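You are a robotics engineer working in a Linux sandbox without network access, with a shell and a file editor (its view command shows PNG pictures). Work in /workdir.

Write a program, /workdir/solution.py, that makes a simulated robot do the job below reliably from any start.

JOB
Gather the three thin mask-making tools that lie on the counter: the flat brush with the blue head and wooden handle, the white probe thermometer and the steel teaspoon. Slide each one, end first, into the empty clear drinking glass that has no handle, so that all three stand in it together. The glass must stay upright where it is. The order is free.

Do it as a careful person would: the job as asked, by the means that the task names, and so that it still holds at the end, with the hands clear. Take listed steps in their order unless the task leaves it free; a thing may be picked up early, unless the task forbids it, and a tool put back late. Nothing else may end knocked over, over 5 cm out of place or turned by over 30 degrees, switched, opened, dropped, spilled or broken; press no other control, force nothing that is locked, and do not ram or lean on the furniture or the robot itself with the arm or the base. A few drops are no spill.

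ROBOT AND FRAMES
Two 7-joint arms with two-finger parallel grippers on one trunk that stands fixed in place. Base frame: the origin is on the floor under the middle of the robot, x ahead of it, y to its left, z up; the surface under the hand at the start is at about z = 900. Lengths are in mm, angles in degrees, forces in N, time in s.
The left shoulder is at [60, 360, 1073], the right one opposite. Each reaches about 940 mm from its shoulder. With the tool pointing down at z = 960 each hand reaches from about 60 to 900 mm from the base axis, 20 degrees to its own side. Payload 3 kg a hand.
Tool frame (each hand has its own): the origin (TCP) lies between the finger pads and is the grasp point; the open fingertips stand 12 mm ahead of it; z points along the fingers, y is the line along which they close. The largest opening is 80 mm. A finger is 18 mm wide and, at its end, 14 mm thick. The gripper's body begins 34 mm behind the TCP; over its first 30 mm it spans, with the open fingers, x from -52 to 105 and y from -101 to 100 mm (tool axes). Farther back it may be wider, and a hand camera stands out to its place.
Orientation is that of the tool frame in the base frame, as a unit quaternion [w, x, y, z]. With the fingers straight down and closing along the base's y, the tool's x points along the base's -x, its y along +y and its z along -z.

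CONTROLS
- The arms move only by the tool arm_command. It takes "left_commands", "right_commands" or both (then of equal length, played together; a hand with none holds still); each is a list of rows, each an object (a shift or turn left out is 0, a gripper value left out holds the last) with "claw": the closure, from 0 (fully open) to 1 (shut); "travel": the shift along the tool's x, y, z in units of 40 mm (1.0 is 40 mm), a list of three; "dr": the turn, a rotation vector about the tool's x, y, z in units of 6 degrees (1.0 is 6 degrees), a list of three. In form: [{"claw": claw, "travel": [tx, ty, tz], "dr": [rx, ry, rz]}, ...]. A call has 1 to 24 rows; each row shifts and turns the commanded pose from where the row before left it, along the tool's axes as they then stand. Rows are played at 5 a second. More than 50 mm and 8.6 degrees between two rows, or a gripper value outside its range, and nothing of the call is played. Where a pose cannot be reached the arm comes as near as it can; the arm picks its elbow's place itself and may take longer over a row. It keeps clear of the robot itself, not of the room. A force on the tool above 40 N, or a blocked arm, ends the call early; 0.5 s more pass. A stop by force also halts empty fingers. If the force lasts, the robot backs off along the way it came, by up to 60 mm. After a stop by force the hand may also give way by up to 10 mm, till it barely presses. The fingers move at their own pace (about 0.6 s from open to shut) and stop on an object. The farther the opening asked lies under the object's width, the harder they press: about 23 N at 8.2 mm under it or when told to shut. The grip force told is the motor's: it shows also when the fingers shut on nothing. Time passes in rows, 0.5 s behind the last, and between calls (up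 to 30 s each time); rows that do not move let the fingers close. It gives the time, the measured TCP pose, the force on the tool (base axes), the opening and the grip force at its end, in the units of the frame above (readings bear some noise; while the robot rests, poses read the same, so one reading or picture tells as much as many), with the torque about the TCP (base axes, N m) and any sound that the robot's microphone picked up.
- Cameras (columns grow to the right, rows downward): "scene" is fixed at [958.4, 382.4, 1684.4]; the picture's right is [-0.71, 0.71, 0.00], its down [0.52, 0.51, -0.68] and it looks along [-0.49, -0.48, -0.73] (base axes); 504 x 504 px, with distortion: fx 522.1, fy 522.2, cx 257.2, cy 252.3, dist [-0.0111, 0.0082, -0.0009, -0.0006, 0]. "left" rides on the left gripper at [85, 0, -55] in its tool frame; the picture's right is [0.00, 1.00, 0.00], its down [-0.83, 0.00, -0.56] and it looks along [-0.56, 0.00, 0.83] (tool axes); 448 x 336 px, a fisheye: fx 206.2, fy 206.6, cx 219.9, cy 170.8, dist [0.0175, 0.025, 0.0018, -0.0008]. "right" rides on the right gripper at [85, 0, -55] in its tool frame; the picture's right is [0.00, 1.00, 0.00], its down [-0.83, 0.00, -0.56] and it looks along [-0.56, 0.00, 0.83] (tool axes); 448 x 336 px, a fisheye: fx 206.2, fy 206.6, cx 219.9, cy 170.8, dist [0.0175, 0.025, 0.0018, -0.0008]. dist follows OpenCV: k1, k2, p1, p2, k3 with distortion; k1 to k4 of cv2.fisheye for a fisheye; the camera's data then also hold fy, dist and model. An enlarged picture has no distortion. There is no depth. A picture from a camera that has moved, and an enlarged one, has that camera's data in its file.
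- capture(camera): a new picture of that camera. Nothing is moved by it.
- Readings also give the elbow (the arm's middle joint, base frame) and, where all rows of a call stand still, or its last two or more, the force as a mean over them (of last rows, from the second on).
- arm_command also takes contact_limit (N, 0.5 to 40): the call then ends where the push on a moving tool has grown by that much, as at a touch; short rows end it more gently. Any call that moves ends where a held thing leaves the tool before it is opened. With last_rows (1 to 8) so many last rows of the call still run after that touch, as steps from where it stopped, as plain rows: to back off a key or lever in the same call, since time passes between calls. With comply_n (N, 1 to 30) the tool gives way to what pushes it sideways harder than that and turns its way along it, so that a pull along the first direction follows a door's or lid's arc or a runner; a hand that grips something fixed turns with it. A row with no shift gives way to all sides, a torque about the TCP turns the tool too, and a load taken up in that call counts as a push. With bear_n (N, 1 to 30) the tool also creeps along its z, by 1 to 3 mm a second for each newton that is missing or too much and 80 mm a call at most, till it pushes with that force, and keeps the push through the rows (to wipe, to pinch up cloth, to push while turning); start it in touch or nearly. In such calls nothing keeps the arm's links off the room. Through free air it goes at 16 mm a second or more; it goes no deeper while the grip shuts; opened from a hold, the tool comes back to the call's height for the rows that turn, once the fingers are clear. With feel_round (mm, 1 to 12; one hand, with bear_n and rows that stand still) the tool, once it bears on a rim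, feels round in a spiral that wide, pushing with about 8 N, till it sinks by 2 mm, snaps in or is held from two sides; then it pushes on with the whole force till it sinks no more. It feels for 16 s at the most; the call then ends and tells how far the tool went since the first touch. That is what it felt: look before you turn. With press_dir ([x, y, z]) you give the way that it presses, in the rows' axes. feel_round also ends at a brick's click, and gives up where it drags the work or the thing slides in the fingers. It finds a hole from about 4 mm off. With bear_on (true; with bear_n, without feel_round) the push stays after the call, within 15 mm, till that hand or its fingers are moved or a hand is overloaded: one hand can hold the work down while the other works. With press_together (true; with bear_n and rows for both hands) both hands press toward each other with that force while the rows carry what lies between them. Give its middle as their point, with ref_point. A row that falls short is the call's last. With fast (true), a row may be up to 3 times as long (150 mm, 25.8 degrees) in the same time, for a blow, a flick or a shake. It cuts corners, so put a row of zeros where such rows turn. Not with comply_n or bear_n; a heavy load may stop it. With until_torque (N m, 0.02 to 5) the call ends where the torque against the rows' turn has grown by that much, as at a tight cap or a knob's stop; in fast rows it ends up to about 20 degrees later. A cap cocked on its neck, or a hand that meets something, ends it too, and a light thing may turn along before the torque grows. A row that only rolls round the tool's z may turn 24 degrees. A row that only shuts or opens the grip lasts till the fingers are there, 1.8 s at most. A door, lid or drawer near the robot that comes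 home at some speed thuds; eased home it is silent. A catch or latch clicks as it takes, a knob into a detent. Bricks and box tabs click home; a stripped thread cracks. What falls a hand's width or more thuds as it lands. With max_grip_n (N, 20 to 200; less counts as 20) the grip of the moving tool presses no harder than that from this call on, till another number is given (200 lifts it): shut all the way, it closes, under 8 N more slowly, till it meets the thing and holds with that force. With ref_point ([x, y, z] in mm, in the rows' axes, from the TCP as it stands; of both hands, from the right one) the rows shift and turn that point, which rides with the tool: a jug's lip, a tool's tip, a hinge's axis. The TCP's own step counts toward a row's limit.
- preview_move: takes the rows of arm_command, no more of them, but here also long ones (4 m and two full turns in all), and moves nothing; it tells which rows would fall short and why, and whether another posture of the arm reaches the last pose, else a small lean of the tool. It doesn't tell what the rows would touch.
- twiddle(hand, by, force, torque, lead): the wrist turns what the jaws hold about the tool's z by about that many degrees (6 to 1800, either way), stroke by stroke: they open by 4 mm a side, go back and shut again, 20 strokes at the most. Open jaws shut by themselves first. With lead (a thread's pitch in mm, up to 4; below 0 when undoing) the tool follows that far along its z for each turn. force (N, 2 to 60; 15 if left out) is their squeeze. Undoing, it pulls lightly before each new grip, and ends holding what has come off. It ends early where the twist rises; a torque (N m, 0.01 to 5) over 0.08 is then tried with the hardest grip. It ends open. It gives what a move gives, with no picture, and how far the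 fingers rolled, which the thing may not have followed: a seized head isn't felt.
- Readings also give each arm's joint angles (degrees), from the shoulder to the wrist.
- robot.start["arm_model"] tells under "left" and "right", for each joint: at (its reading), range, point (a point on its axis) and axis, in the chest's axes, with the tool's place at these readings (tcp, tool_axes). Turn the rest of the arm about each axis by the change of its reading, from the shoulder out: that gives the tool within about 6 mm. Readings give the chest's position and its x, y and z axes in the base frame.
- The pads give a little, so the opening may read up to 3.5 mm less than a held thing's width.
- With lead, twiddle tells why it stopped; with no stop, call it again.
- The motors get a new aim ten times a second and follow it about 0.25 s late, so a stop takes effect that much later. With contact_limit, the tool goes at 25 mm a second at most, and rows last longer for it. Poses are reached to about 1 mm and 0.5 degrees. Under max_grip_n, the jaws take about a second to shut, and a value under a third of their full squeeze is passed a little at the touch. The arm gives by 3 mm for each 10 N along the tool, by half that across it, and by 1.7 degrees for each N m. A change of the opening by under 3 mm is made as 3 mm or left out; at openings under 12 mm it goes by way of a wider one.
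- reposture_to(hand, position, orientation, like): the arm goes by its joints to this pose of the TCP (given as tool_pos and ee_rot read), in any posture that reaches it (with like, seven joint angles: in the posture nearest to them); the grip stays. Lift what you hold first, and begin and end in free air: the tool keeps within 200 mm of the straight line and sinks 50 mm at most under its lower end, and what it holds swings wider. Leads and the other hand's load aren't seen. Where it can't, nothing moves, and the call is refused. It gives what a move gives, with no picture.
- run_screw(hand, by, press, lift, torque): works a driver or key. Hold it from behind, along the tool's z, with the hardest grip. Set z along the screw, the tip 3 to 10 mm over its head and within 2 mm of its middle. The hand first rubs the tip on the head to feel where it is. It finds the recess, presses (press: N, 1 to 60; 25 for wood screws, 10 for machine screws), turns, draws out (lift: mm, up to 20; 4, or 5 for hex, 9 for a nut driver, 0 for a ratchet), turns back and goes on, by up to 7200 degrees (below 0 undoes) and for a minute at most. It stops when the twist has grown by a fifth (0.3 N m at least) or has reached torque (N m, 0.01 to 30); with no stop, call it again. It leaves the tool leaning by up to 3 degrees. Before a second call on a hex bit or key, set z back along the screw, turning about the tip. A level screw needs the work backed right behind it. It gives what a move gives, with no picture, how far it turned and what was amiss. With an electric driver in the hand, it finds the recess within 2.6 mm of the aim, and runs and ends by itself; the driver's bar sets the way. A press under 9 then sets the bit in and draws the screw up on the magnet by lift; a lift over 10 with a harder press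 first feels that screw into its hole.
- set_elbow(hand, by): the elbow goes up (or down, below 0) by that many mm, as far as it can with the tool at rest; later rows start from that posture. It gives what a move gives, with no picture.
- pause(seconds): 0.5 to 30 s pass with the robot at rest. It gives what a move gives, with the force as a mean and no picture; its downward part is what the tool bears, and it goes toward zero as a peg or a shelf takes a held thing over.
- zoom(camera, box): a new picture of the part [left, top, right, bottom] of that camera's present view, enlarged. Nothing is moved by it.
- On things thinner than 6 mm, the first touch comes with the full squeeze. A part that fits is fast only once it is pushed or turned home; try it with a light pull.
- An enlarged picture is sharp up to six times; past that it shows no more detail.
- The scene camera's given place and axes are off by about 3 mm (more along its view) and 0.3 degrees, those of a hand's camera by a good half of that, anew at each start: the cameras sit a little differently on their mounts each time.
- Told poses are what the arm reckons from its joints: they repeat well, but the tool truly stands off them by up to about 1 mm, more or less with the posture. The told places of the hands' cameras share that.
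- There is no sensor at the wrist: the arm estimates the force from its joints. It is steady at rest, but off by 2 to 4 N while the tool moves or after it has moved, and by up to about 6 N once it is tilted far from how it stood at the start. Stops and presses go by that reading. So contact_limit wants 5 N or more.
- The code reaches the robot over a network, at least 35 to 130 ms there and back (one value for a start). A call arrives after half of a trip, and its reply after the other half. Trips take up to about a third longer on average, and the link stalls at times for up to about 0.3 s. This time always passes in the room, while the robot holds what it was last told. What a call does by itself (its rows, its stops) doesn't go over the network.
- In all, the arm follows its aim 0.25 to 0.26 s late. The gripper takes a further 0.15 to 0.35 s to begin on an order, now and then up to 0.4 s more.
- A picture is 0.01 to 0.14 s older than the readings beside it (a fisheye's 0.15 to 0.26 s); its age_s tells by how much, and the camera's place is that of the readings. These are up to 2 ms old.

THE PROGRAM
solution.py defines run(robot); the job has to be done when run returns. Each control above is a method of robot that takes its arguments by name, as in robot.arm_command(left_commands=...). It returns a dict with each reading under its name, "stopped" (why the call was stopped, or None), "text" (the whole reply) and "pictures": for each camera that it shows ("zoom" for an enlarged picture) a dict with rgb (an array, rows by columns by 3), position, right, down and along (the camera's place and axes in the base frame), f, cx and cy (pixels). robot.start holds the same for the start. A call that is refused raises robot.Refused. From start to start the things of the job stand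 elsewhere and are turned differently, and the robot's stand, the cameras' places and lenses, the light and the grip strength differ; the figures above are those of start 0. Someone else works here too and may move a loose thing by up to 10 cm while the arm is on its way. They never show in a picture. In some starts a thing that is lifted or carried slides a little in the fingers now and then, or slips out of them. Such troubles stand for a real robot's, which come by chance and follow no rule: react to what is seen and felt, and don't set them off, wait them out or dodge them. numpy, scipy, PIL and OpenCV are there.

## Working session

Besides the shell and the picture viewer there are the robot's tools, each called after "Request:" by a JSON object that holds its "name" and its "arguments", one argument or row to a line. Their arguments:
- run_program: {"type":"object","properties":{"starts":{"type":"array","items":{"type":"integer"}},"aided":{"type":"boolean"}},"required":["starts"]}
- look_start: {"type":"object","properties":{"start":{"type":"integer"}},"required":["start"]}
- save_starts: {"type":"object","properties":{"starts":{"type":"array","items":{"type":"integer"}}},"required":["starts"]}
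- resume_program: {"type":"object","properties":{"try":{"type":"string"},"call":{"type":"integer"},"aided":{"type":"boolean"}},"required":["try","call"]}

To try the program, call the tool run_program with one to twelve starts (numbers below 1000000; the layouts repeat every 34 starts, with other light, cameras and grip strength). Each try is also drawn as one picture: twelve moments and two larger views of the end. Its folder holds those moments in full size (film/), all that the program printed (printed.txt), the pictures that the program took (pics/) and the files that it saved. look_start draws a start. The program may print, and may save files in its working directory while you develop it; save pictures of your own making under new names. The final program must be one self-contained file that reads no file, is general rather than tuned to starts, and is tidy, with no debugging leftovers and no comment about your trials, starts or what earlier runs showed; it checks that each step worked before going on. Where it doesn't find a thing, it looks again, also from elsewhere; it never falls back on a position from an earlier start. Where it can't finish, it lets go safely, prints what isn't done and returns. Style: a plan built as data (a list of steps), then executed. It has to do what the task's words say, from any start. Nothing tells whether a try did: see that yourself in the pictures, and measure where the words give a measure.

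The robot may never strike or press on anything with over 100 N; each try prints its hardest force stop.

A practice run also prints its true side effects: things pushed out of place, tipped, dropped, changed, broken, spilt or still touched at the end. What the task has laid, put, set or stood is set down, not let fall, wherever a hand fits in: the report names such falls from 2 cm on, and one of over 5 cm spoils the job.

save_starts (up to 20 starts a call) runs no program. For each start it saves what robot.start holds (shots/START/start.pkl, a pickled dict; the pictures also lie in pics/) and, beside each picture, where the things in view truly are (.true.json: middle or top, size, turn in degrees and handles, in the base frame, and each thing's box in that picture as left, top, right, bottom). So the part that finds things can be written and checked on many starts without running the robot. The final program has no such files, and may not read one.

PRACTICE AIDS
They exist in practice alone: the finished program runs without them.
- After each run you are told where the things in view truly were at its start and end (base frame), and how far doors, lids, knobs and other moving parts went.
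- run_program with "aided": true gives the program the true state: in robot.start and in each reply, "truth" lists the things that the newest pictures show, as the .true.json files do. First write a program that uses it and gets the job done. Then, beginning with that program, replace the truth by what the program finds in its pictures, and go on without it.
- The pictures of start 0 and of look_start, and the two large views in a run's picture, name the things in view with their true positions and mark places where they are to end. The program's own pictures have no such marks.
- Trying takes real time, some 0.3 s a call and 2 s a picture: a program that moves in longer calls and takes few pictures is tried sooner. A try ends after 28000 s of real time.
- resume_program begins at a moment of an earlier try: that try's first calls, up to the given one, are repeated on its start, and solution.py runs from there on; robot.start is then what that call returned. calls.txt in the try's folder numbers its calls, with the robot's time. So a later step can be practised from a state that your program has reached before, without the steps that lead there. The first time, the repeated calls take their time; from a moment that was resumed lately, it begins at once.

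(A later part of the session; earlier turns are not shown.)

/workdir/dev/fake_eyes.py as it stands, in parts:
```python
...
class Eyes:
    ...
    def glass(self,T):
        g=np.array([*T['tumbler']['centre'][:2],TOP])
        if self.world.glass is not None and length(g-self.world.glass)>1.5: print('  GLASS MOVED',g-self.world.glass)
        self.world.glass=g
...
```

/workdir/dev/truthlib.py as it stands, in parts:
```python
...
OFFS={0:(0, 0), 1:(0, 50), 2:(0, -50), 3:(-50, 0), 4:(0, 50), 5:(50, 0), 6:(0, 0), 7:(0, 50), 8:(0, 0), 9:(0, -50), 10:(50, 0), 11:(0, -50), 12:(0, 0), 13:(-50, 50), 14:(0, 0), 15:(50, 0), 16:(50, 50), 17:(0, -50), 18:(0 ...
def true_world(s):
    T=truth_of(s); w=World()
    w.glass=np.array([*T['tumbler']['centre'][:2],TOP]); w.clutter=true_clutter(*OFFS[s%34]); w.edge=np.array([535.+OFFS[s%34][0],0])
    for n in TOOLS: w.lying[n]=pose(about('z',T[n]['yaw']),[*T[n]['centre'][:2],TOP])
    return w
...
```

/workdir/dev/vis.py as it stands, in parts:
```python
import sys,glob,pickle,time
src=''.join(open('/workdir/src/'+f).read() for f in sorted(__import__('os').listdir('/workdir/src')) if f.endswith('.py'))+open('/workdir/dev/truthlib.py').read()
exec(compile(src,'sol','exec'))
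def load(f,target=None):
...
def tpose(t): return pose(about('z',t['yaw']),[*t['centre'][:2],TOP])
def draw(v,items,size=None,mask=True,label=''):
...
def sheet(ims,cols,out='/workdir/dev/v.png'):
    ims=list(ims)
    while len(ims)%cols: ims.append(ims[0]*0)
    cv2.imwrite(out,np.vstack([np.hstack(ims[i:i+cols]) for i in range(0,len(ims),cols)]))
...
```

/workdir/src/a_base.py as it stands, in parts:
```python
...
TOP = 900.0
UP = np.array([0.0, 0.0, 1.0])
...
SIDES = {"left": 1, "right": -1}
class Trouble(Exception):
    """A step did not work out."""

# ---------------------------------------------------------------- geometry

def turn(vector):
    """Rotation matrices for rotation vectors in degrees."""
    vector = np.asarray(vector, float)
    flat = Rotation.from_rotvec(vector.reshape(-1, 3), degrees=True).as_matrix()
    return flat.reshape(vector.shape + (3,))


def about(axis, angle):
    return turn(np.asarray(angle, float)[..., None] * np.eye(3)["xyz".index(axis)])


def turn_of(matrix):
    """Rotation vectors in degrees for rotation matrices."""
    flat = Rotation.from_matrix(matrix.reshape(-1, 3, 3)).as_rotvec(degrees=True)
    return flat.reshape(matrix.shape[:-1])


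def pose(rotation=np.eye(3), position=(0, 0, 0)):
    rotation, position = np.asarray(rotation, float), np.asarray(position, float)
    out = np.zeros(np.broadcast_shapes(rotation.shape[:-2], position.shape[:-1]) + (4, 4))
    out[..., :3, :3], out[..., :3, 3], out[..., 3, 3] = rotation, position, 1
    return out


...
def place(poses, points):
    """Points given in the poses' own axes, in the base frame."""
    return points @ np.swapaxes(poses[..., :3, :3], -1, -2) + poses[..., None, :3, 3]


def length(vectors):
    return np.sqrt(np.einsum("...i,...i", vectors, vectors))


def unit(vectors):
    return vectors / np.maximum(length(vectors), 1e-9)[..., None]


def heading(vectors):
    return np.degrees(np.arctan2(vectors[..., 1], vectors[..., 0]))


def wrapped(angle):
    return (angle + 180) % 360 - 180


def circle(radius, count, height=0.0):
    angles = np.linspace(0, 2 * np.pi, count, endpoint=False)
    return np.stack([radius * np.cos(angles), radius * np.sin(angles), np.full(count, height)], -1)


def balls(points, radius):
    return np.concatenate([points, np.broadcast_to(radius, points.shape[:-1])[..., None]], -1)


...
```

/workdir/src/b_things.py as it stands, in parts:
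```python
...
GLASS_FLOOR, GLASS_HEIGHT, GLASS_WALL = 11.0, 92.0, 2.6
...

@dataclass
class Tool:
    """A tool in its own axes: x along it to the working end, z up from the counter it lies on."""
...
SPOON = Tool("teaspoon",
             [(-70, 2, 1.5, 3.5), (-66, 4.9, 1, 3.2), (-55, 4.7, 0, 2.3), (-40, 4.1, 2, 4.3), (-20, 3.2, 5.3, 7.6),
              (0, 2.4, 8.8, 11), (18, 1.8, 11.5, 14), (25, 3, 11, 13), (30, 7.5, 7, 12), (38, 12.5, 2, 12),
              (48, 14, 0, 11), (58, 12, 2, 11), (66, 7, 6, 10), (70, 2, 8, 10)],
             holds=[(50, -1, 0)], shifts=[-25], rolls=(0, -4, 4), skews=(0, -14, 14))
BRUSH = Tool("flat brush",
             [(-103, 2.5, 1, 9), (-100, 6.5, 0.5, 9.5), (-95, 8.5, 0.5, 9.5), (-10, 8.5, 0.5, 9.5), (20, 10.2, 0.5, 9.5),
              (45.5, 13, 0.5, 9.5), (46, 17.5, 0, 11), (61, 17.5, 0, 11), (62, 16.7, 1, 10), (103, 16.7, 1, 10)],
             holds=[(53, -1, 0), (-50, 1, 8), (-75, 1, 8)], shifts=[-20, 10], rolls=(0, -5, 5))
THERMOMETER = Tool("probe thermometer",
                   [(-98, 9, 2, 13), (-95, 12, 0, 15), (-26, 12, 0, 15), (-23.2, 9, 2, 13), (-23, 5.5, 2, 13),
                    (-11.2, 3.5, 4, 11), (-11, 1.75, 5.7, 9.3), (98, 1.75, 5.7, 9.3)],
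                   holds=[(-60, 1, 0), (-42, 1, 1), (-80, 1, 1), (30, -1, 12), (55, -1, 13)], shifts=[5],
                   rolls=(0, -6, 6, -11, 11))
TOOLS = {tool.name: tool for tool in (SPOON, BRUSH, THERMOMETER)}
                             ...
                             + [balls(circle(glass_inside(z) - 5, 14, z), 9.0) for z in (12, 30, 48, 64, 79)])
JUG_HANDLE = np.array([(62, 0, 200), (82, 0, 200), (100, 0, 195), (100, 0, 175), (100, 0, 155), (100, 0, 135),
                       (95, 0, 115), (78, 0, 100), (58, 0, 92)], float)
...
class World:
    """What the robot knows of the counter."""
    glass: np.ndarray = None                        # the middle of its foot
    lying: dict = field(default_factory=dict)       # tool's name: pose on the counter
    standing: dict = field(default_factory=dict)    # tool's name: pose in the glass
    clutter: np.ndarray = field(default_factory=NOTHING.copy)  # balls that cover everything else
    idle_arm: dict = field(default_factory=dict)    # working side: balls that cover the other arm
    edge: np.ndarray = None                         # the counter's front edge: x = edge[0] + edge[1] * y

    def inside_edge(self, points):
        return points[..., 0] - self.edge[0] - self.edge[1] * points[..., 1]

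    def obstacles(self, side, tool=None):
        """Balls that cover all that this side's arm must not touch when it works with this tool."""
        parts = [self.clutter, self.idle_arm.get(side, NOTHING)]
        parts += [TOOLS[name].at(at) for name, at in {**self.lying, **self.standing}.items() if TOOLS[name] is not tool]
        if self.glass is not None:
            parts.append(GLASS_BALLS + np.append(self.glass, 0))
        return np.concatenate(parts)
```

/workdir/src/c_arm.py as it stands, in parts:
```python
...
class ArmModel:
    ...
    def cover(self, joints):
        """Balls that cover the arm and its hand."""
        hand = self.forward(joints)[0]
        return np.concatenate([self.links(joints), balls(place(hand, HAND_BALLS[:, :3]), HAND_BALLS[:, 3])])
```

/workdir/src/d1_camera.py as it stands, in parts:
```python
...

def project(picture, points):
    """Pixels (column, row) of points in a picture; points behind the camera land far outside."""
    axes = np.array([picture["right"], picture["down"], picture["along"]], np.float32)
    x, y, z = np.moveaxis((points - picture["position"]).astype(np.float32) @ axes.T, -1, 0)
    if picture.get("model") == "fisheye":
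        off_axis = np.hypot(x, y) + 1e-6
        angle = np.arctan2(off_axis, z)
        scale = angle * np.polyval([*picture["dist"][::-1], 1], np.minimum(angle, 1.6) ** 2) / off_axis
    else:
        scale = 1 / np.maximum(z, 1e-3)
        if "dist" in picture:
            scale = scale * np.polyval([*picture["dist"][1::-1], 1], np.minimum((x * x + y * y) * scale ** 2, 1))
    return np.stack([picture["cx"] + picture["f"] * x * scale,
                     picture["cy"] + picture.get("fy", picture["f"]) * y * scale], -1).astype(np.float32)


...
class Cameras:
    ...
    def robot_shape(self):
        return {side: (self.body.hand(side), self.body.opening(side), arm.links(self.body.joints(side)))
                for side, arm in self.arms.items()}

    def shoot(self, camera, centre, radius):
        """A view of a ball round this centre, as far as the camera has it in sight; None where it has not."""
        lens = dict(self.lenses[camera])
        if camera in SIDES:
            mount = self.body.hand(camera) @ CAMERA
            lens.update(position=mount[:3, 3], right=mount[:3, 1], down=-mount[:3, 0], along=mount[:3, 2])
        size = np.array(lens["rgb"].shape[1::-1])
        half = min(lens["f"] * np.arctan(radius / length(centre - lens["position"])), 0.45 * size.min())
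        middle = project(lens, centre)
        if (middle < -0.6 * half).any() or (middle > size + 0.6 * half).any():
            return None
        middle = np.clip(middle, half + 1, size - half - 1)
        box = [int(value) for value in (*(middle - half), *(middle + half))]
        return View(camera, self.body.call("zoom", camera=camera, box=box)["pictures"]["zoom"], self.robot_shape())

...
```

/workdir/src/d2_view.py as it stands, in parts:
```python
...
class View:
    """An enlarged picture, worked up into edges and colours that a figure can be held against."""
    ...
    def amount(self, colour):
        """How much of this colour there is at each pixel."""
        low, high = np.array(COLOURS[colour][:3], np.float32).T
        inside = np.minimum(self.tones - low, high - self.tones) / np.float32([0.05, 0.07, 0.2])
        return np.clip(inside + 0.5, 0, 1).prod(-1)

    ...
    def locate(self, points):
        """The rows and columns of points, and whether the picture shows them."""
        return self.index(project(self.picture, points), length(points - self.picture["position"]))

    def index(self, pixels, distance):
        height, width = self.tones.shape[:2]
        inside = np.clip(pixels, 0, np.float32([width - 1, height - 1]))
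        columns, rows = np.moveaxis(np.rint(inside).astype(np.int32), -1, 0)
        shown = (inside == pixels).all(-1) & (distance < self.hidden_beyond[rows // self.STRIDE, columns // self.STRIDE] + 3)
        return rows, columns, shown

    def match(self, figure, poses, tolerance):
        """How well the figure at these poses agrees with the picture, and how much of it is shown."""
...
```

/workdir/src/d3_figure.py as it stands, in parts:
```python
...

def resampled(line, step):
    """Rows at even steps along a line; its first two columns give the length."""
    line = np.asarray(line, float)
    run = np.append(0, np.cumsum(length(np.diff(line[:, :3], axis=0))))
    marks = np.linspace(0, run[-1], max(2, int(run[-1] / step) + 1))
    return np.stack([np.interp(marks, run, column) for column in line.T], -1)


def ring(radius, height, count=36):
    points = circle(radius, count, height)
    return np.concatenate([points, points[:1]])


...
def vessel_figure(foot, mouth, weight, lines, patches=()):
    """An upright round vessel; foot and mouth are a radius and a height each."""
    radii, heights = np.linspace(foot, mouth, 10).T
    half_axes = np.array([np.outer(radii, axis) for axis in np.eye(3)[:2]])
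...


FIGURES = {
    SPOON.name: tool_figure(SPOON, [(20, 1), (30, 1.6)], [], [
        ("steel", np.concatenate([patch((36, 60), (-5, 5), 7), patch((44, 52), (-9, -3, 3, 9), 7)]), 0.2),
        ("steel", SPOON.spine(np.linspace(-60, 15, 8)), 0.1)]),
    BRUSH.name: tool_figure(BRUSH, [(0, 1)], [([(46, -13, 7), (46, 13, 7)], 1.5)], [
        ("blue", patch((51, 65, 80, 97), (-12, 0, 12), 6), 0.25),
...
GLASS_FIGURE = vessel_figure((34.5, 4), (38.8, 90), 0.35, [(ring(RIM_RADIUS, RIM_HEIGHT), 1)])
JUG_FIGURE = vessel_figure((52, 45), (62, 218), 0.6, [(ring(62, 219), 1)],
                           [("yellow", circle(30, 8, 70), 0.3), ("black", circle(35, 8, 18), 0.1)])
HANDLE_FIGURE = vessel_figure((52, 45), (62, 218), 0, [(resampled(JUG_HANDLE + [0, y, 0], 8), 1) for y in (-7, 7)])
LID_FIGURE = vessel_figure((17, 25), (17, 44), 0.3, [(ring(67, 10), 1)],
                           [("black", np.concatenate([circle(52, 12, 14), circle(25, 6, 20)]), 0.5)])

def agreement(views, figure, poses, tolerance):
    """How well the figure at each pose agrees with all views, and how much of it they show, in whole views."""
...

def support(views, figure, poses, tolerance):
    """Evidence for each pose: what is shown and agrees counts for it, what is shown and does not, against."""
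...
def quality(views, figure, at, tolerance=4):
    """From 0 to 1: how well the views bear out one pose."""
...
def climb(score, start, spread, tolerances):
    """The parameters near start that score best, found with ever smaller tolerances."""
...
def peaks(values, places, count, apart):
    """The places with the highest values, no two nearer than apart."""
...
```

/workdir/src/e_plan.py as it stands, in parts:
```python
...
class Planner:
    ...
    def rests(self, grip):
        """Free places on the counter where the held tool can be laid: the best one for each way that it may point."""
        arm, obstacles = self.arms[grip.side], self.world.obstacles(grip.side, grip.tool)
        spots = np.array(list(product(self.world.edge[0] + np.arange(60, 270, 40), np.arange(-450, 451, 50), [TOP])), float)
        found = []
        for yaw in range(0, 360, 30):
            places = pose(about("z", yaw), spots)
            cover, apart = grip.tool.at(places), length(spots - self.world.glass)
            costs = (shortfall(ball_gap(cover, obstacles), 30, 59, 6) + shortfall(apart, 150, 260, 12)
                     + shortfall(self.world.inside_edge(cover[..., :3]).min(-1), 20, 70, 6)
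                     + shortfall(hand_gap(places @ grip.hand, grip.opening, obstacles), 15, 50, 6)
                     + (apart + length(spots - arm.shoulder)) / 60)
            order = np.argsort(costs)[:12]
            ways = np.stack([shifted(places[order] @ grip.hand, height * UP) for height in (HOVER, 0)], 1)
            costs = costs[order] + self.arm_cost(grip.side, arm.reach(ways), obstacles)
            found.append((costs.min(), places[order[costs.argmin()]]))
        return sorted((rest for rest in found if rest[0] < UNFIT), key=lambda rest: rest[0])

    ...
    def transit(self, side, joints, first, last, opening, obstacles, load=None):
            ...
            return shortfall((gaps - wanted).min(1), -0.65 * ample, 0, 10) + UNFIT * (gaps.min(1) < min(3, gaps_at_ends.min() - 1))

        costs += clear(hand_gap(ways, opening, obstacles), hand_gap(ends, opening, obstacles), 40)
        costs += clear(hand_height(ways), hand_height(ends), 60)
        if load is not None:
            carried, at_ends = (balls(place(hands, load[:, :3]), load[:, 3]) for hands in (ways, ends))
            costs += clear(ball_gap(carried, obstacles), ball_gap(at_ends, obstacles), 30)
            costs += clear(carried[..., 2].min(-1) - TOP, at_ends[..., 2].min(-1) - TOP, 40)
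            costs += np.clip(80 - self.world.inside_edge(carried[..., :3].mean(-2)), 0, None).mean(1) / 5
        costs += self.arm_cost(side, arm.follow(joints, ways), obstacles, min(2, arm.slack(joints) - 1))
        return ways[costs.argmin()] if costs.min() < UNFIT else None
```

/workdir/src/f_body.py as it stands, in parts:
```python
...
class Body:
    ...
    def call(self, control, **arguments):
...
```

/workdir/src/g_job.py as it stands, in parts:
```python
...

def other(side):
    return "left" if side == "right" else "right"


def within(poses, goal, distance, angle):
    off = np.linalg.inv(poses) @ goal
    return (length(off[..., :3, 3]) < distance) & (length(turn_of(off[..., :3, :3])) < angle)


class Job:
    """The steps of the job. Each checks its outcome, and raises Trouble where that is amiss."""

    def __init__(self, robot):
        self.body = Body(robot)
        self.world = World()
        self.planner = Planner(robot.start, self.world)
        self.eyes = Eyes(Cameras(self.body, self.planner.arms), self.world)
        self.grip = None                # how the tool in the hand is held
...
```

View /workdir/dev/v.png

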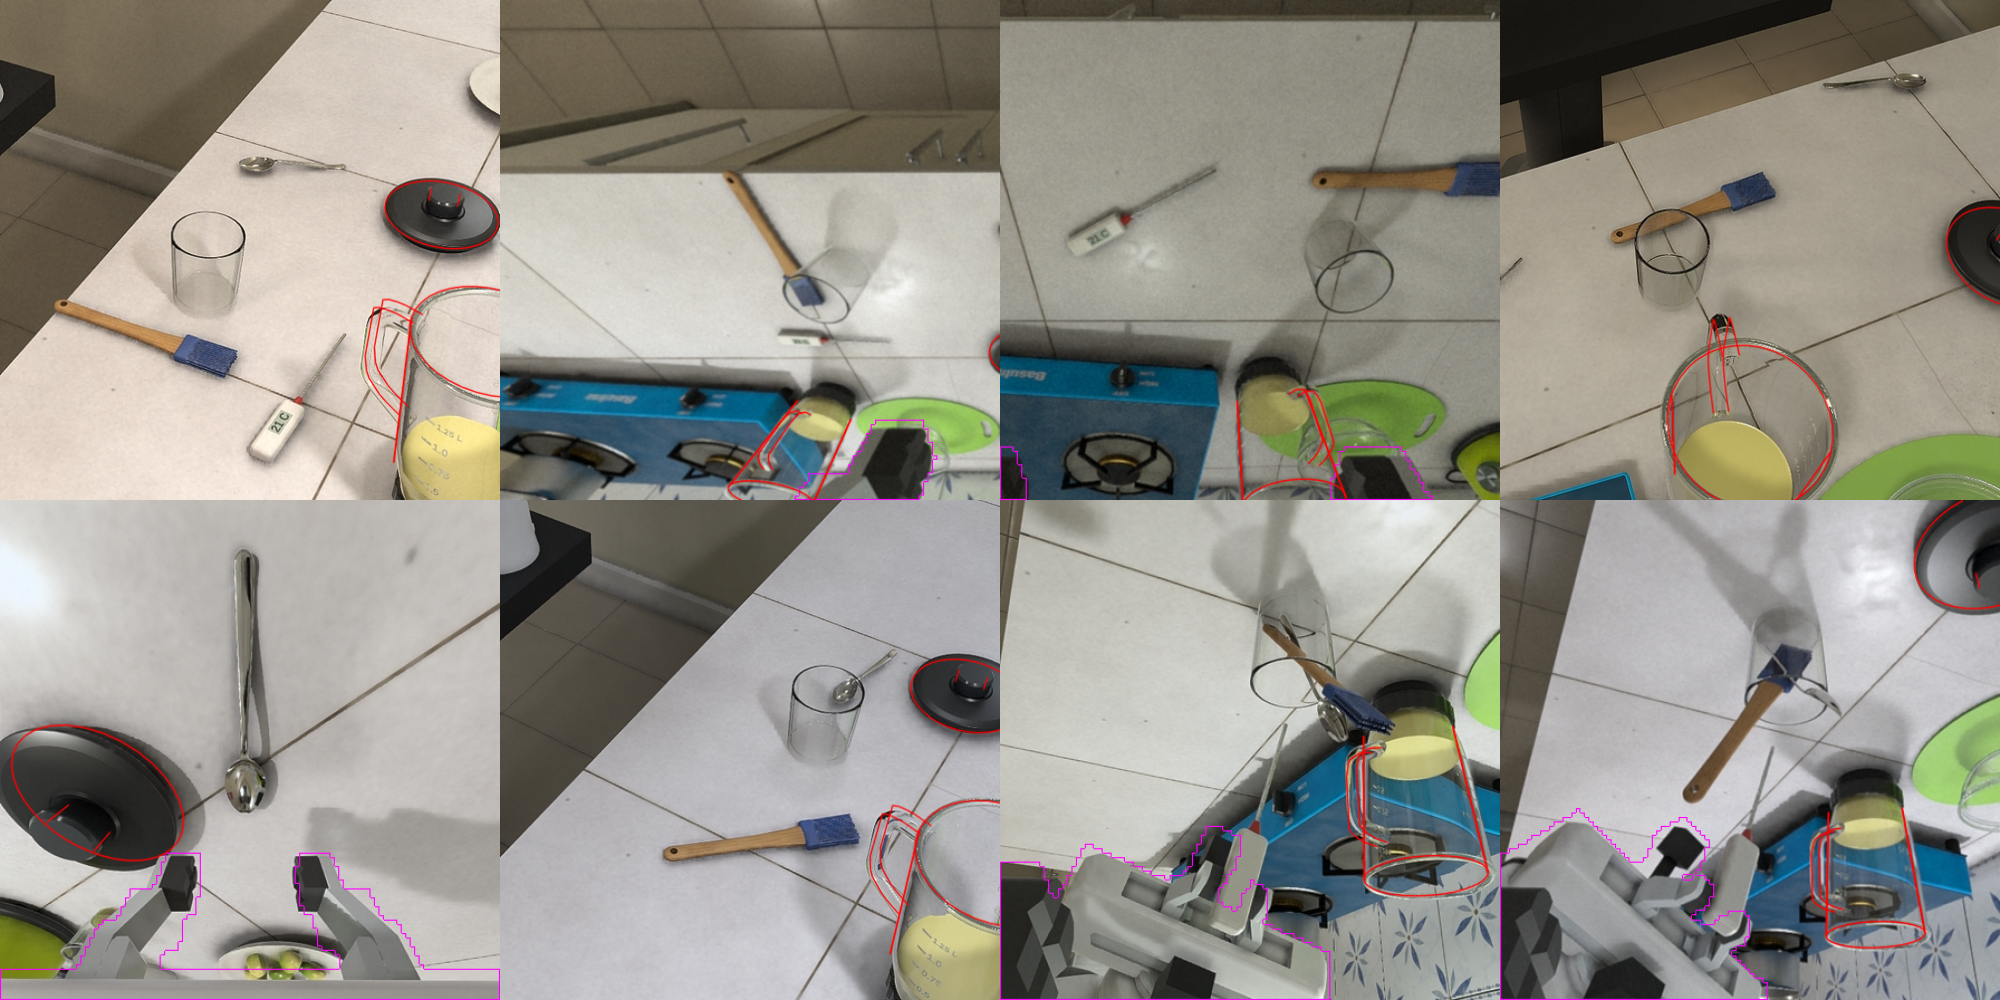

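```bash
cd /workdir/dev; cat > t6.py <<'E'
from vis import *
D=[load(f) for f in sorted(glob.glob('/workdir/runs/013_start*/log00_survey.pkl'))[:5]+['/workdir/runs/009_start0/log15_held.pkl','/workdir/runs/009_start5/log13_held.pkl','/workdir/runs/013_start11/log02_hover.pkl']]
def tot(fig,where,tol=4):
    return sum(agreement(d['V'],fig,where(*OFFS[d['s']])[None],tol)[0,0] for d in D)
lid=lambda dx,dy: pose(np.eye(3),[855+dx,250+dy,TOP])
print('lid'); 
for r in (64,66,68,70): print(r,[round(tot(vessel_figure((17,25),(17,44),0,[(ring(r,h),1)]),lid),1) for h in (8,12,16,20,24,28)])
def jug(p):
    fig=vessel_figure((p[2],45),(p[3],218),0.6,[(ring(p[3],p[4]),1)])
    return -tot(fig,lambda dx,dy: pose(np.eye(3),[981+dx+p[0],-172+dy+p[1],TOP]),6)
r=optimize.minimize(jug,[0,0,50,64,219],method='Nelder-Mead',options=dict(initial_simplex=np.vstack([[0,0,50,64,219],[0,0,50,64,219]+3*np.eye(5)]),maxfev=150)); print(r.x,r.fun); J=r.x
def han(p):
    line=np.array([(64,0,p[0]),(p[1],0,p[2]),(p[3],0,p[4]),(56,0,p[5])])
    fig=vessel_figure((52,45),(62,218),0,[(resampled(line+[0,y,0],8),1) for y in (-5,5)])
    return -tot(fig,lambda dx,dy: pose(about('z',p[6]),[981+dx+J[0],-172+dy+J[1],TOP]),6)
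x0=np.array([195,100,190,100,115,85,165.])
r=optimize.minimize(han,x0,method='Nelder-Mead',options=dict(initial_simplex=np.vstack([x0,x0+6*np.eye(7)]),maxfev=250)); print(r.x,r.fun,han(x0))
E
python3 t6.py
```

```text
lid
64 [np.float64(3.0), np.float64(3.8), np.float64(6.5), np.float64(6.5), np.float64(4.1), np.float64(2.3)]
66 [np.float64(4.0), np.float64(6.3), np.float64(8.2), np.float64(6.2), np.float64(2.8), np.float64(1.6)]
68 [np.float64(4.7), np.float64(7.7), np.float64(8.6), np.float64(5.6), np.float64(2.5), np.float64(1.0)]
70 [np.float64(5.6), np.float64(8.3), np.float64(6.5), np.float64(4.4), np.float64(2.5), np.float64(0.9)]
[ -0.25960137  -0.4556994   52.84123229  62.82861725 220.59117049] -5.850931518962609
[191.07917871 101.9184292  190.14870907 101.73273254 116.82512281
  86.93187805 165.79991586] -7.786661756839784 -6.847360594054783
```

```bash
cd /workdir; python3 - <<'E'
p='/workdir/src/b_things.py'; s=open(p).read()
a=s.index('JUG_HANDLE ='); b=s.index('@dataclass\nclass World')
s=s[:a]+'''JUG_HANDLE = resampled([(64, 0, 191), (102, 0, 190), (102, 0, 117), (56, 0, 87)], 9)
JUG_BALLS = np.concatenate([balls(np.outer((25, 60, 95, 130, 165), UP), 61.0), balls(circle(61, 28, 217), 7.0),
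                            balls(circle(50, 18, 198), 13.0), balls(JUG_HANDLE, 11.0)])
LID_BALLS = np.concatenate([balls(circle(57, 22, 11), 13.0), balls(circle(36, 10, 13), 13.0), [(0, 0, 27, 24)]])


'''+s[b:]
s=s.replace('''    edge: np.ndarray = None                         # the counter's front edge: x = edge[0] + edge[1] * y

    def inside_edge(self, points):
        return points[..., 0] - self.edge[0] - self.edge[1] * points[..., 1]
''','''    edge: float = 0.0                               # x of the counter's front edge
''')
open(p,'w').write(s)
p='/workdir/src/e_plan.py'; s=open(p).read()
s=s.replace("self.world.edge[0] + np.arange","self.world.edge + np.arange").replace("self.world.inside_edge(cover[..., :3]).min(-1)","cover[..., 0].min(-1) - self.world.edge").replace("80 - self.world.inside_edge(carried[..., :3].mean(-2))","self.world.edge + 80 - carried[..., 0].mean(-1)")
open(p,'w').write(s)
p='/workdir/src/d3_figure.py'; s=open(p).read()
a=s.index('def resampled'); b=s.index('def ring(')
res=s[a:b].replace("its first two columns","its first three columns"); s=s[:a]+s[b:]
s=s.replace("vessel_figure((52, 45), (62, 218), 0.6, [(ring(62, 219), 1)]","vessel_figure((53, 45), (63, 218), 0.6, [(ring(63, 220), 1)]")
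s=s.replace("vessel_figure((52, 45), (62, 218), 0, [(resampled(JUG_HANDLE + [0, y, 0], 8), 1) for y in (-7, 7)])","vessel_figure((53, 45), (63, 218), 0, [(JUG_HANDLE + [0, y, 0], 1) for y in (-5, 5)])")
s=s.replace("ring(67, 10)","ring(68, 15)").replace("circle(52, 12, 14), circle(25, 6, 20)","circle(52, 12, 17), circle(25, 6, 22)")
s+='''

def fit(views, figure, posed, candidates, spread, doubt=lambda parameters: 0, keep=3):
    """The figure's best pose. Posed makes poses of parameters, and doubt tells how unlikely those are."""
    def score(parameters, tolerance):
        return support(views, figure, posed(parameters), tolerance) - doubt(parameters)

    starts = peaks(score(candidates, 9), candidates / spread, keep, 3)
    ends = np.array([climb(score, start * spread, spread, (9, 6, 6, 4, 4, 3, 3)) for start in starts])
    return posed(ends)[score(ends, 4).argmax()]
'''
open(p,'w').write(s)
p='/workdir/src/a_base.py'; s=open(p).read()
s=s.replace("def balls(points",res+"def balls(points")
s=s.replace("def circle(",'''def combinations(*ranges):
    return np.array(list(product(*ranges)), float)


def within(poses, goal, distance, angle):
    off = np.linalg.inv(poses) @ goal
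    return (length(off[..., :3, 3]) < distance) & (length(turn_of(off[..., :3, :3])) < angle)


def circle(''')
open(p,'w').write(s)
p='/workdir/src/g_job.py'; s=open(p).read()
a=s.index('def within('); b=s.index('class Job'); s=s[:a]+s[b:]
s=s.replace('''def other(side):
    return "left" if side == "right" else "right"


''','')
open(p,'w').write(s)
p='/workdir/src/a_base.py'; s=open(p).read()
s=s.replace('''

# ---------------------------------------------------------------- geometry''','''

def other(side):
    return "left" if side == "right" else "right"


# ---------------------------------------------------------------- geometry''')
open(p,'w').write(s)
p='/workdir/src/d1_camera.py'; s=open(p).read()
s=s.replace('''        return View(camera, self.body.call("zoom", camera=camera, box=box)["pictures"]["zoom"], self.robot_shape())''','''        return View(camera, self.body.call("zoom", camera=camera, box=box)["pictures"]["zoom"], self.robot_shape(), centre)''')
open(p,'w').write(s)
p='/workdir/dev/truthlib.py'; s=open(p).read()
s=s.replace("w.edge=np.array([535.+OFFS[s%34][0],0])","w.edge=535.+OFFS[s%34][0]"); open(p,'w').write(s)
E
cat > src/d4_find.py <<'E'

# ---------------------------------------------------------------- finding things

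MARKS = {SPOON.name: ("steel", 48, 25), BRUSH.name: ("blue", 75, 8), THERMOMETER.name: ("red", -17, 8)}


def on_counter(parameters):
    """Poses on the counter for rows of x, y and, if given, a turn."""
    x, y, *yaw = parameters.T
    return pose(about("z", yaw[0] if yaw else 0), np.stack([x, y, np.full_like(x, TOP)], -1))


def spots_round(centre, reach, step):
    return combinations(*(np.arange(middle - half, middle + half + 1, step) for middle, half in zip(centre, reach)))


def find_round(views, figure, centre, reach):
    """The pose of a round thing that stands within reach of the centre."""
    return fit(views, figure, on_counter, spots_round(centre, reach, 9), (4, 4), keep=3 if max(reach) > 20 else 1)


def find_lying(views, tool, centre, reach, expected=None):
    """The pose of a tool that lies near the centre: its most telling part is sought first, then the way that it points."""
    colour, x, count = MARKS[tool.name]
    spots = spots_round(centre, reach, 4)
    strength = np.zeros(len(spots))
    for view in views:
        rows, columns, shown = view.locate(np.insert(spots, 2, TOP + 8, 1))
        strength += shown * view.spots(colour, 9)[rows, columns]
    candidates = [(*spot, yaw) for spot in peaks(strength, spots, count, 14) for yaw in range(0, 360, 4)]
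    if expected is not None:
        candidates.append((*place(expected, [[x, 0, 0]])[0, :2], heading(expected[:3, 0])))
    return fit(views, FIGURES[tool.name], lambda rows: on_counter(rows) @ pose(position=(-x, 0, 0)), np.array(candidates), (3, 3, 2))


def find_standing(views, tool, glass, end):
    """The pose of a tool that stands in the glass on this end, by where its axis meets the floor and the mouth."""
    def posed(rows):
        foot = np.insert(rows[:, :2], 2, GLASS_FLOOR + 1 + rows[:, 5], 1)
        axis = unit(np.insert(rows[:, 2:4], 2, GLASS_HEIGHT, 1) - foot)
        lean = turn(unit(np.cross(UP, axis)) * np.degrees(np.arccos(axis[:, 2:])))
        rotation = lean @ about("z", rows[:, 4]) @ about("y", 90 * end)
        return pose(rotation, glass + foot - rotation @ np.array([end * tool.half, 0, 6]))

    def doubt(rows):
        outside = np.maximum(length(rows[:, :2]) - 30, 0) + np.maximum(length(rows[:, 2:4]) - 35, 0)
        return 0.01 * outside ** 2 + 0.001 * rows[:, 5] ** 2

    feet = np.concatenate([circle(0, 1), circle(14, 6), circle(27, 13)])[:, :2]
    mouths = np.concatenate([circle(10, 6), circle(22, 16), circle(31, 30)])[:, :2]
    candidates = np.array([(*foot, *mouth, spin, 0) for foot, mouth, spin in product(feet, mouths, (0, 120, 240))])
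    return fit(views, FIGURES[tool.name], posed, candidates, (5, 5, 3, 3, 35, 2), doubt, keep=5)


def find_held(views, grip, hand):
    """The pose of a tool in the fingers: it may have slid or swung between the pads, but little else."""
    loose = 7 if grip.tool is SPOON else 2
    usual = np.array([10, 1.5, 5, loose, 12, loose])

    def posed(rows):
        return hand @ pose(turn(rows[:, 3:]), rows[:, :3]) @ np.linalg.inv(grip.hand)

    candidates = combinations(range(-28, 29, 7), [0], (-7, 0, 7), [0], range(-45, 46, 3), [0])
    return fit(views, FIGURES[grip.tool.name], posed, candidates, (3, 1, 2, loose / 2, 2, loose / 2),
               lambda rows: 0.03 * np.log1p(((rows / usual) ** 2).sum(1)) + 0.01 * (rows[:, 1] / usual[1]) ** 2)


def seen_as(views, colour, points):
    """Of each point: in how many views it has this colour, thin lines aside, and in how many it is shown."""
    counts = np.zeros((2,) + points.shape[:-1])
    for view in views:
        rows, columns, shown = view.locate(points)
        size = int(7 * view.scale) | 1
        has = cv2.morphologyEx((view.amount(colour) > 0.5).astype(np.uint8), cv2.MORPH_OPEN, np.ones((3, 3)))
        counts += shown & (cv2.morphologyEx(has, cv2.MORPH_CLOSE, np.ones((size, size)))[rows, columns] > 0), shown
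    return counts


def find_edge(views):
    """The x of the counter's front edge."""
    xs = np.arange(400, 700, 3.0)
    pale, shown = seen_as(views, "pale", combinations(xs, range(-450, 451, 25), [TOP]).reshape(len(xs), -1, 3)).sum(-1)
    return xs[np.cumsum(shown - 2 * pale).argmax()]


def find_clutter(views, edge, known):
    """Balls that cover whatever else stands on the counter: it fills the room that no view shows the bare counter through."""
    step = 14.0
    axes = np.arange(edge + 20, edge + 560, step), np.arange(-700, 701, step), TOP + np.arange(step / 2, 220, step)
    points = combinations(*axes).reshape(*map(len, axes), 3)
    bare, shown = seen_as(views, "counter", points)
    filled = np.logical_and.accumulate(bare == 0, -1) & (shown[..., :1] > 0)
    filled &= (cKDTree(known[:, :2]).query(points[:, :, :1, :2])[0] > 22)
    surface = filled & ~ndimage.binary_erosion(filled, border_value=1)
    return balls(points[surface], 0.7 * step)
E
cat > dev/t7.py <<'E'
from vis import *
np.set_printoptions(precision=2,suppress=True,linewidth=200)
for f in sorted(glob.glob('/workdir/runs/013_start*/log*_survey.pkl')+glob.glob('/workdir/runs/009_start*/log00_survey.pkl'))[int(sys.argv[1])::2]:
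    d=load(f); V=d['V']; T=d['truth']; dx,dy=OFFS[d['s']]; t0=time.time(); out=f[14:-11]
    e=find_edge(V); out+=f' edge {e-535-dx:.0f}'
    for nm,fig,tr in (('glass',GLASS_FIGURE,T['tumbler']['centre'][:2]),('jug',JUG_FIGURE,(981+dx,-172+dy)),('lid',LID_FIGURE,(855+dx,250+dy))):
        P=find_round(V,fig,(e+260,0),(250,500)); out+=f' {nm} {length(P[:2,3]-tr):.0f} q{quality(V,fig,P):.2f}'
    t1=time.time()
    for n,tool in TOOLS.items():
        P=find_lying(V,tool,(e+220,0),(260,620)); t=T[n]
        out+=f' | {n[:5]} '+('IN' if t['centre'][2]>930 else f"{length(P[:2,3]-t['centre'][:2]):.0f} {wrapped(heading(P[:3,0])-t['yaw']):.0f}")+f' q{quality(V,FIGURES[n],P):.2f} s{support(V,FIGURES[n],P[None],4)[0]:.2f}'
    print(out,round(t1-t0,1),round(time.time()-t1,1),flush=True)
E
cd dev; export OMP_NUM_THREADS=1 OPENBLAS_NUM_THREADS=1; python3 t7.py 0 > o1.txt 2>&1 & python3 t7.py 1 > o2.txt 2>&1; wait; cat o1.txt o2.txt
```

```text
009_start0/log00 edge -6 glass 1 q0.48 jug 2 q0.63 lid 1 q0.65 | teasp 1 -1 q0.35 s1.25 | flat  2 1 q0.57 s2.48 | probe 3 -0 q0.38 s1.22 7.2 4.5
009_start2/log00 edge -6 glass 1 q0.58 jug 6 q0.52 lid 4 q0.60 | teasp 3 -1 q0.42 s1.10 | flat  2 -1 q0.68 s3.36 | probe 5 -1 q0.38 s1.30 5.4 2.5
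009_start5/log00 edge -8 glass 4 q0.57 jug 5 q0.59 lid 4 q0.57 | teasp 3 -0 q0.47 s2.11 | flat  2 0 q0.60 s2.75 | probe 2 -0 q0.32 s0.69 3.9 2.5
013_start10/log00 edge -8 glass 2 q0.47 jug 7 q0.56 lid 1 q0.63 | teasp 2 -0 q0.45 s1.47 | flat  3 1 q0.64 s2.63 | probe 3 -1 q0.35 s0.86 3.8 2.5
013_start13/log00 edge -10 glass 5 q0.54 jug 3 q0.50 lid 4 q0.63 | teasp 7 5 q0.31 s0.78 | flat  3 -0 q0.54 s2.59 | probe 3 2 q0.42 s1.08 3.8 2.5
013_start14/log08 edge -9 glass 5 q0.46 jug 2 q0.51 lid 5 q0.62 | teasp 4 2 q0.36 s1.00 | flat  2 -1 q0.52 s2.42 | probe 3 -1 q0.36 s0.85 4.0 2.6
013_start28/log00 edge -5 glass 2 q0.51 jug 2 q0.55 lid 1 q0.61 | teasp 1 1 q0.40 s1.30 | flat  1 -0 q0.58 s2.34 | probe 4 0 q0.42 s1.45 3.9 2.6
013_start7/log12 edge -6 glass 3 q0.48 jug 4 q0.53 lid 4 q0.61 | teasp IN q0.33 s0.57 | flat  IN q0.25 s0.54 | probe 4 -0 q0.44 s2.04 4.0 2.6
013_start8/log05 edge -6 glass 9 q0.35 jug 1 q0.51 lid 5 q0.55 | teasp 5 -2 q0.28 s0.61 | flat  5 -2 q0.47 s1.83 | probe 8 0 q0.45 s1.46 4.5 2.4
013_start8/log21 edge -6 glass 10 q0.29 jug 2 q0.52 lid 6 q0.56 | teasp IN q0.25 s0.48 | flat  IN q0.14 s-0.03 | probe 9 -1 q0.36 s0.98 3.8 2.5
009_start1/log00 edge -6 glass 4 q0.38 jug 10 q0.57 lid 5 q0.49 | teasp 6 4 q0.39 s1.35 | flat  6 -1 q0.49 s2.26 | probe 4 -1 q0.37 s1.36 4.4 2.8
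009_start3/log00 edge -10 glass 2 q0.51 jug 3 q0.54 lid 3 q0.59 | teasp 8 -0 q0.39 s1.45 | flat  4 1 q0.58 s1.73 | probe 7 -1 q0.31 s0.80 3.9 2.5
009_start6/log00 edge -9 glass 14 q0.42 jug 3 q0.60 lid 5 q0.58 | teasp 606 -139 q0.30 s0.83 | flat  1 -1 q0.49 s2.28 | probe 11 7 q0.25 s0.49 4.5 4.1
013_start11/log00 edge -9 glass 1 q0.44 jug 11 q0.55 lid 2 q0.62 | teasp 1 -3 q0.32 s0.81 | flat  2 1 q0.52 s1.91 | probe 1 0 q0.52 s2.35 5.7 4.2
013_start14/log00 edge -9 glass 5 q0.45 jug 2 q0.49 lid 4 q0.61 | teasp 6 4 q0.33 s0.87 | flat  1 -2 q0.52 s2.40 | probe 3 -1 q0.36 s0.85 5.9 4.2
013_start16/log00 edge -5 glass 3 q0.52 jug 2 q0.52 lid 3 q0.67 | teasp 4 1 q0.32 s0.78 | flat  2 -2 q0.60 s2.07 | probe 0 1 q0.46 s1.59 6.1 4.3
013_start7/log00 edge -6 glass 3 q0.56 jug 2 q0.54 lid 4 q0.64 | teasp 6 2 q0.32 s0.68 | flat  3 -1 q0.63 s2.26 | probe 3 -0 q0.46 s2.13 5.9 4.0
013_start8/log00 edge -6 glass 10 q0.34 jug 2 q0.53 lid 5 q0.56 | teasp 5 1 q0.30 s0.75 | flat  4 -2 q0.47 s1.82 | probe 10 0 q0.43 s1.39 4.8 2.5
013_start8/log11 edge -6 glass 10 q0.32 jug 1 q0.53 lid 5 q0.57 | teasp IN q0.26 s0.50 | flat  4 -2 q0.46 s1.80 | probe 11 -0 q0.43 s1.38 3.7 2.4
```

```bash
cd /workdir; cat > src/d5_eyes.py <<'E'


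class Eyes:
    """Keeps the world up to date from pictures."""

    def __init__(self, cameras, world):
        self.cameras, self.world = cameras, world
        self.errors = {camera: np.zeros(3) for camera in CAMERAS}   # by how much each camera misplaces the glass
        self.gathered = []                                          # the views of the survey at hand
        self.ends = {}                                              # tool's name: the end that it was put in with

    def corrected(self, views):
        for view in views:
            view.picture["position"] = view.picture["position"] - self.errors[view.camera]
        return views

    def compare_cameras(self, views, glass):
        """Place the glass by all cameras, trusting the hands' most, and note how far each is off."""
        sightings = {}
        for camera in CAMERAS:
            own = [view for view in views if view.camera == camera]
            seen = find_round(own, GLASS_FIGURE, glass[:2], (18, 18))
            if quality(own, GLASS_FIGURE, seen) > SURE:
                sightings[camera] = seen[:3, 3]
        if not sightings:
            raise Trouble("the glass is not to be seen")
        self.world.glass = np.average(list(sightings.values()), 0, [1 if camera in SIDES else 0.1 for camera in sightings])
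        self.errors.update(left=np.zeros(3), right=np.zeros(3))
        self.errors.update({camera: seen - self.world.glass for camera, seen in sightings.items()})
        self.corrected(views)
E
python3 - <<'E'
p='/workdir/src/d1_camera.py'; s=open(p).read()
s=s.replace('''def project(''','''CAMERAS = ("scene", *SIDES)


def project(''',1); open(p,'w').write(s)
p='/workdir/src/d4_find.py'; s=open(p).read()
s=s.replace('''MARKS =''','''SURE = 0.27
MARKS =''',1); open(p,'w').write(s)
E
cat > dev/t7.py <<'E'
from vis import *
np.set_printoptions(precision=2,suppress=True,linewidth=200)
ims=[]
for f in sorted(glob.glob('/workdir/runs/013_start*/log00_survey.pkl')+glob.glob('/workdir/runs/009_start*/log00_survey.pkl'))[int(sys.argv[1])::2]:
    d=load(f); V=d['V']; T=d['truth']; dx,dy=OFFS[d['s']]; t0=time.time(); out=f[14:-11]
    e=find_edge(V); w=World(); E=Eyes(None,w); E.compare_cameras(V,np.array([*T['tumbler']['centre'][:2],TOP]))
    out+=f" glass {length(w.glass[:2]-T['tumbler']['centre'][:2]):.0f} err "+' '.join(f'{length(x):.0f}' for x in E.errors.values())
    for n,tool in TOOLS.items():
        P=find_lying(V,tool,(e+220,0),(260,620)); t=T[n]
        out+=f' | {n[:5]} '+(f"{length(P[:2,3]-t['centre'][:2]):.0f} {wrapped(heading(P[:3,0])-t['yaw']):.0f}")+f' q{quality(V,FIGURES[n],P):.2f} s{support(V,FIGURES[n],P[None],4)[0]:.2f}'
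        # best wrong one
        import builtins; g=globals(); _p=g['peaks']; mk=place(tpose(t),np.array([[MARKS[n][1],0,0]]))[0,:2]
        def pk(v,pl,c,a):
            if pl.shape[1]==2: v=np.where(length(pl-mk)<45,-9,v)
            return _p(v,pl,c,a)
        g['peaks']=pk; P=find_lying(V,tool,(e+220,0),(260,620)); g['peaks']=_p
        out+=f' X q{quality(V,FIGURES[n],P):.2f} s{support(V,FIGURES[n],P[None],4)[0]:.2f}'
        if tool is SPOON:
            v=max(V,key=lambda v:v.match(FIGURES[n],P[None],4)[0][0]); ims.append(draw(v,[(FIGURES[n],P,(0,0,255))],400,label=f[14:-11]))
    print(out,flush=True)
sheet(ims,4,f'/workdir/dev/v{sys.argv[1]}.png')
E
cd dev; export OMP_NUM_THREADS=1 OPENBLAS_NUM_THREADS=1; python3 t7.py 0 > o1.txt 2>&1 & python3 t7.py 1 > o2.txt 2>&1; wait; cat o1.txt o2.txt; python3 -c "
import cv2,numpy as np
cv2.imwrite('v.png',np.vstack([cv2.imread('v0.png'),cv2.imread('v1.png')]))"
```

```text
009_start0/log00 glass 4 err 6 1 2 | teasp 4 0 q0.35 s1.23 X q0.35 s1.23 | flat  4 1 q0.63 s2.85 X q0.63 s2.85 | probe 2 0 q0.48 s1.75 X q0.48 s1.75
009_start2/log00 glass 1 err 3 2 2 | teasp 1 -0 q0.42 s1.07 X q0.42 s1.07 | flat  3 -0 q0.67 s3.24 X q0.67 s3.24 | probe 4 -0 q0.44 s1.62 X q0.44 s1.62
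009_start5/log00 glass 4 err 3 0 0 | teasp 2 0 q0.45 s1.95 X q0.45 s1.95 | flat  3 0 q0.60 s2.75 X q0.60 s2.75 | probe 2 2 q0.35 s0.78 X q0.35 s0.78
013_start10/log00 glass 1 err 6 3 3 | teasp 2 -0 q0.41 s1.29 X q0.41 s1.29 | flat  2 -0 q0.69 s2.86 X q0.69 s2.86 | probe 1 -1 q0.38 s0.97 X q0.38 s0.97
013_start13/log00 glass 1 err 4 1 1 | teasp 74 113 q0.25 s0.48 X q0.25 s0.48 | flat  1 0 q0.63 s3.21 X q0.63 s3.21 | probe 3 -1 q0.47 s1.31 X q0.47 s1.31
013_start16/log00 glass 3 err 6 3 4 | teasp 1 0 q0.42 s1.21 X q0.42 s1.21 | flat  3 0 q0.66 s2.35 X q0.66 s2.35 | probe 2 0 q0.49 s1.77 X q0.49 s1.77
013_start7/log00 glass 4 err 1 2 3 | teasp 6 3 q0.35 s0.81 X q0.35 s0.81 | flat  3 -1 q0.64 s2.30 X q0.64 s2.30 | probe 4 -1 q0.44 s2.00 X q0.44 s2.00
009_start1/log00 glass 3 err 10 1 0 | teasp 2 2 q0.42 s1.50 X q0.42 s1.50 | flat  2 0 q0.64 s3.22 X q0.64 s3.22 | probe 4 -1 q0.39 s1.44 X q0.39 s1.44
009_start3/log00 glass 1 err 5 3 2 | teasp 3 -0 q0.52 s2.27 X q0.52 s2.27 | flat  2 0 q0.65 s2.00 X q0.65 s2.00 | probe 2 0 q0.42 s1.35 X q0.42 s1.35
009_start6/log00 glass 2 err 15 3 3 | teasp 4 0 q0.39 s0.85 X q0.39 s0.85 | flat  3 -1 q0.68 s3.54 X q0.68 s3.54 | probe 1 2 q0.37 s1.09 X q0.37 s1.09
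013_start11/log00 glass 2 err 6 1 1 | teasp 2 0 q0.37 s1.04 X q0.37 s1.04 | flat  2 1 q0.62 s2.43 X q0.62 s2.43 | probe 2 1 q0.44 s1.89 X q0.44 s1.89
013_start14/log00 glass 4 err 6 2 2 | teasp 3 -1 q0.37 s1.11 X q0.37 s1.11 | flat  4 -1 q0.65 s3.25 X q0.65 s3.25 | probe 3 -0 q0.40 s1.03 X q0.40 s1.03
013_start28/log00 glass 1 err 5 3 3 | teasp 1 -1 q0.43 s1.47 X q0.43 s1.47 | flat  2 0 q0.62 s2.55 X q0.62 s2.55 | probe 2 -0 q0.42 s1.45 X q0.42 s1.45
013_start8/log00 glass 4 err 14 3 2 | teasp 3 1 q0.42 s1.36 X q0.42 s1.36 | flat  4 1 q0.67 s3.04 X q0.67 s3.04 | probe 6 0 q0.47 s1.59 X q0.47 s1.59
```

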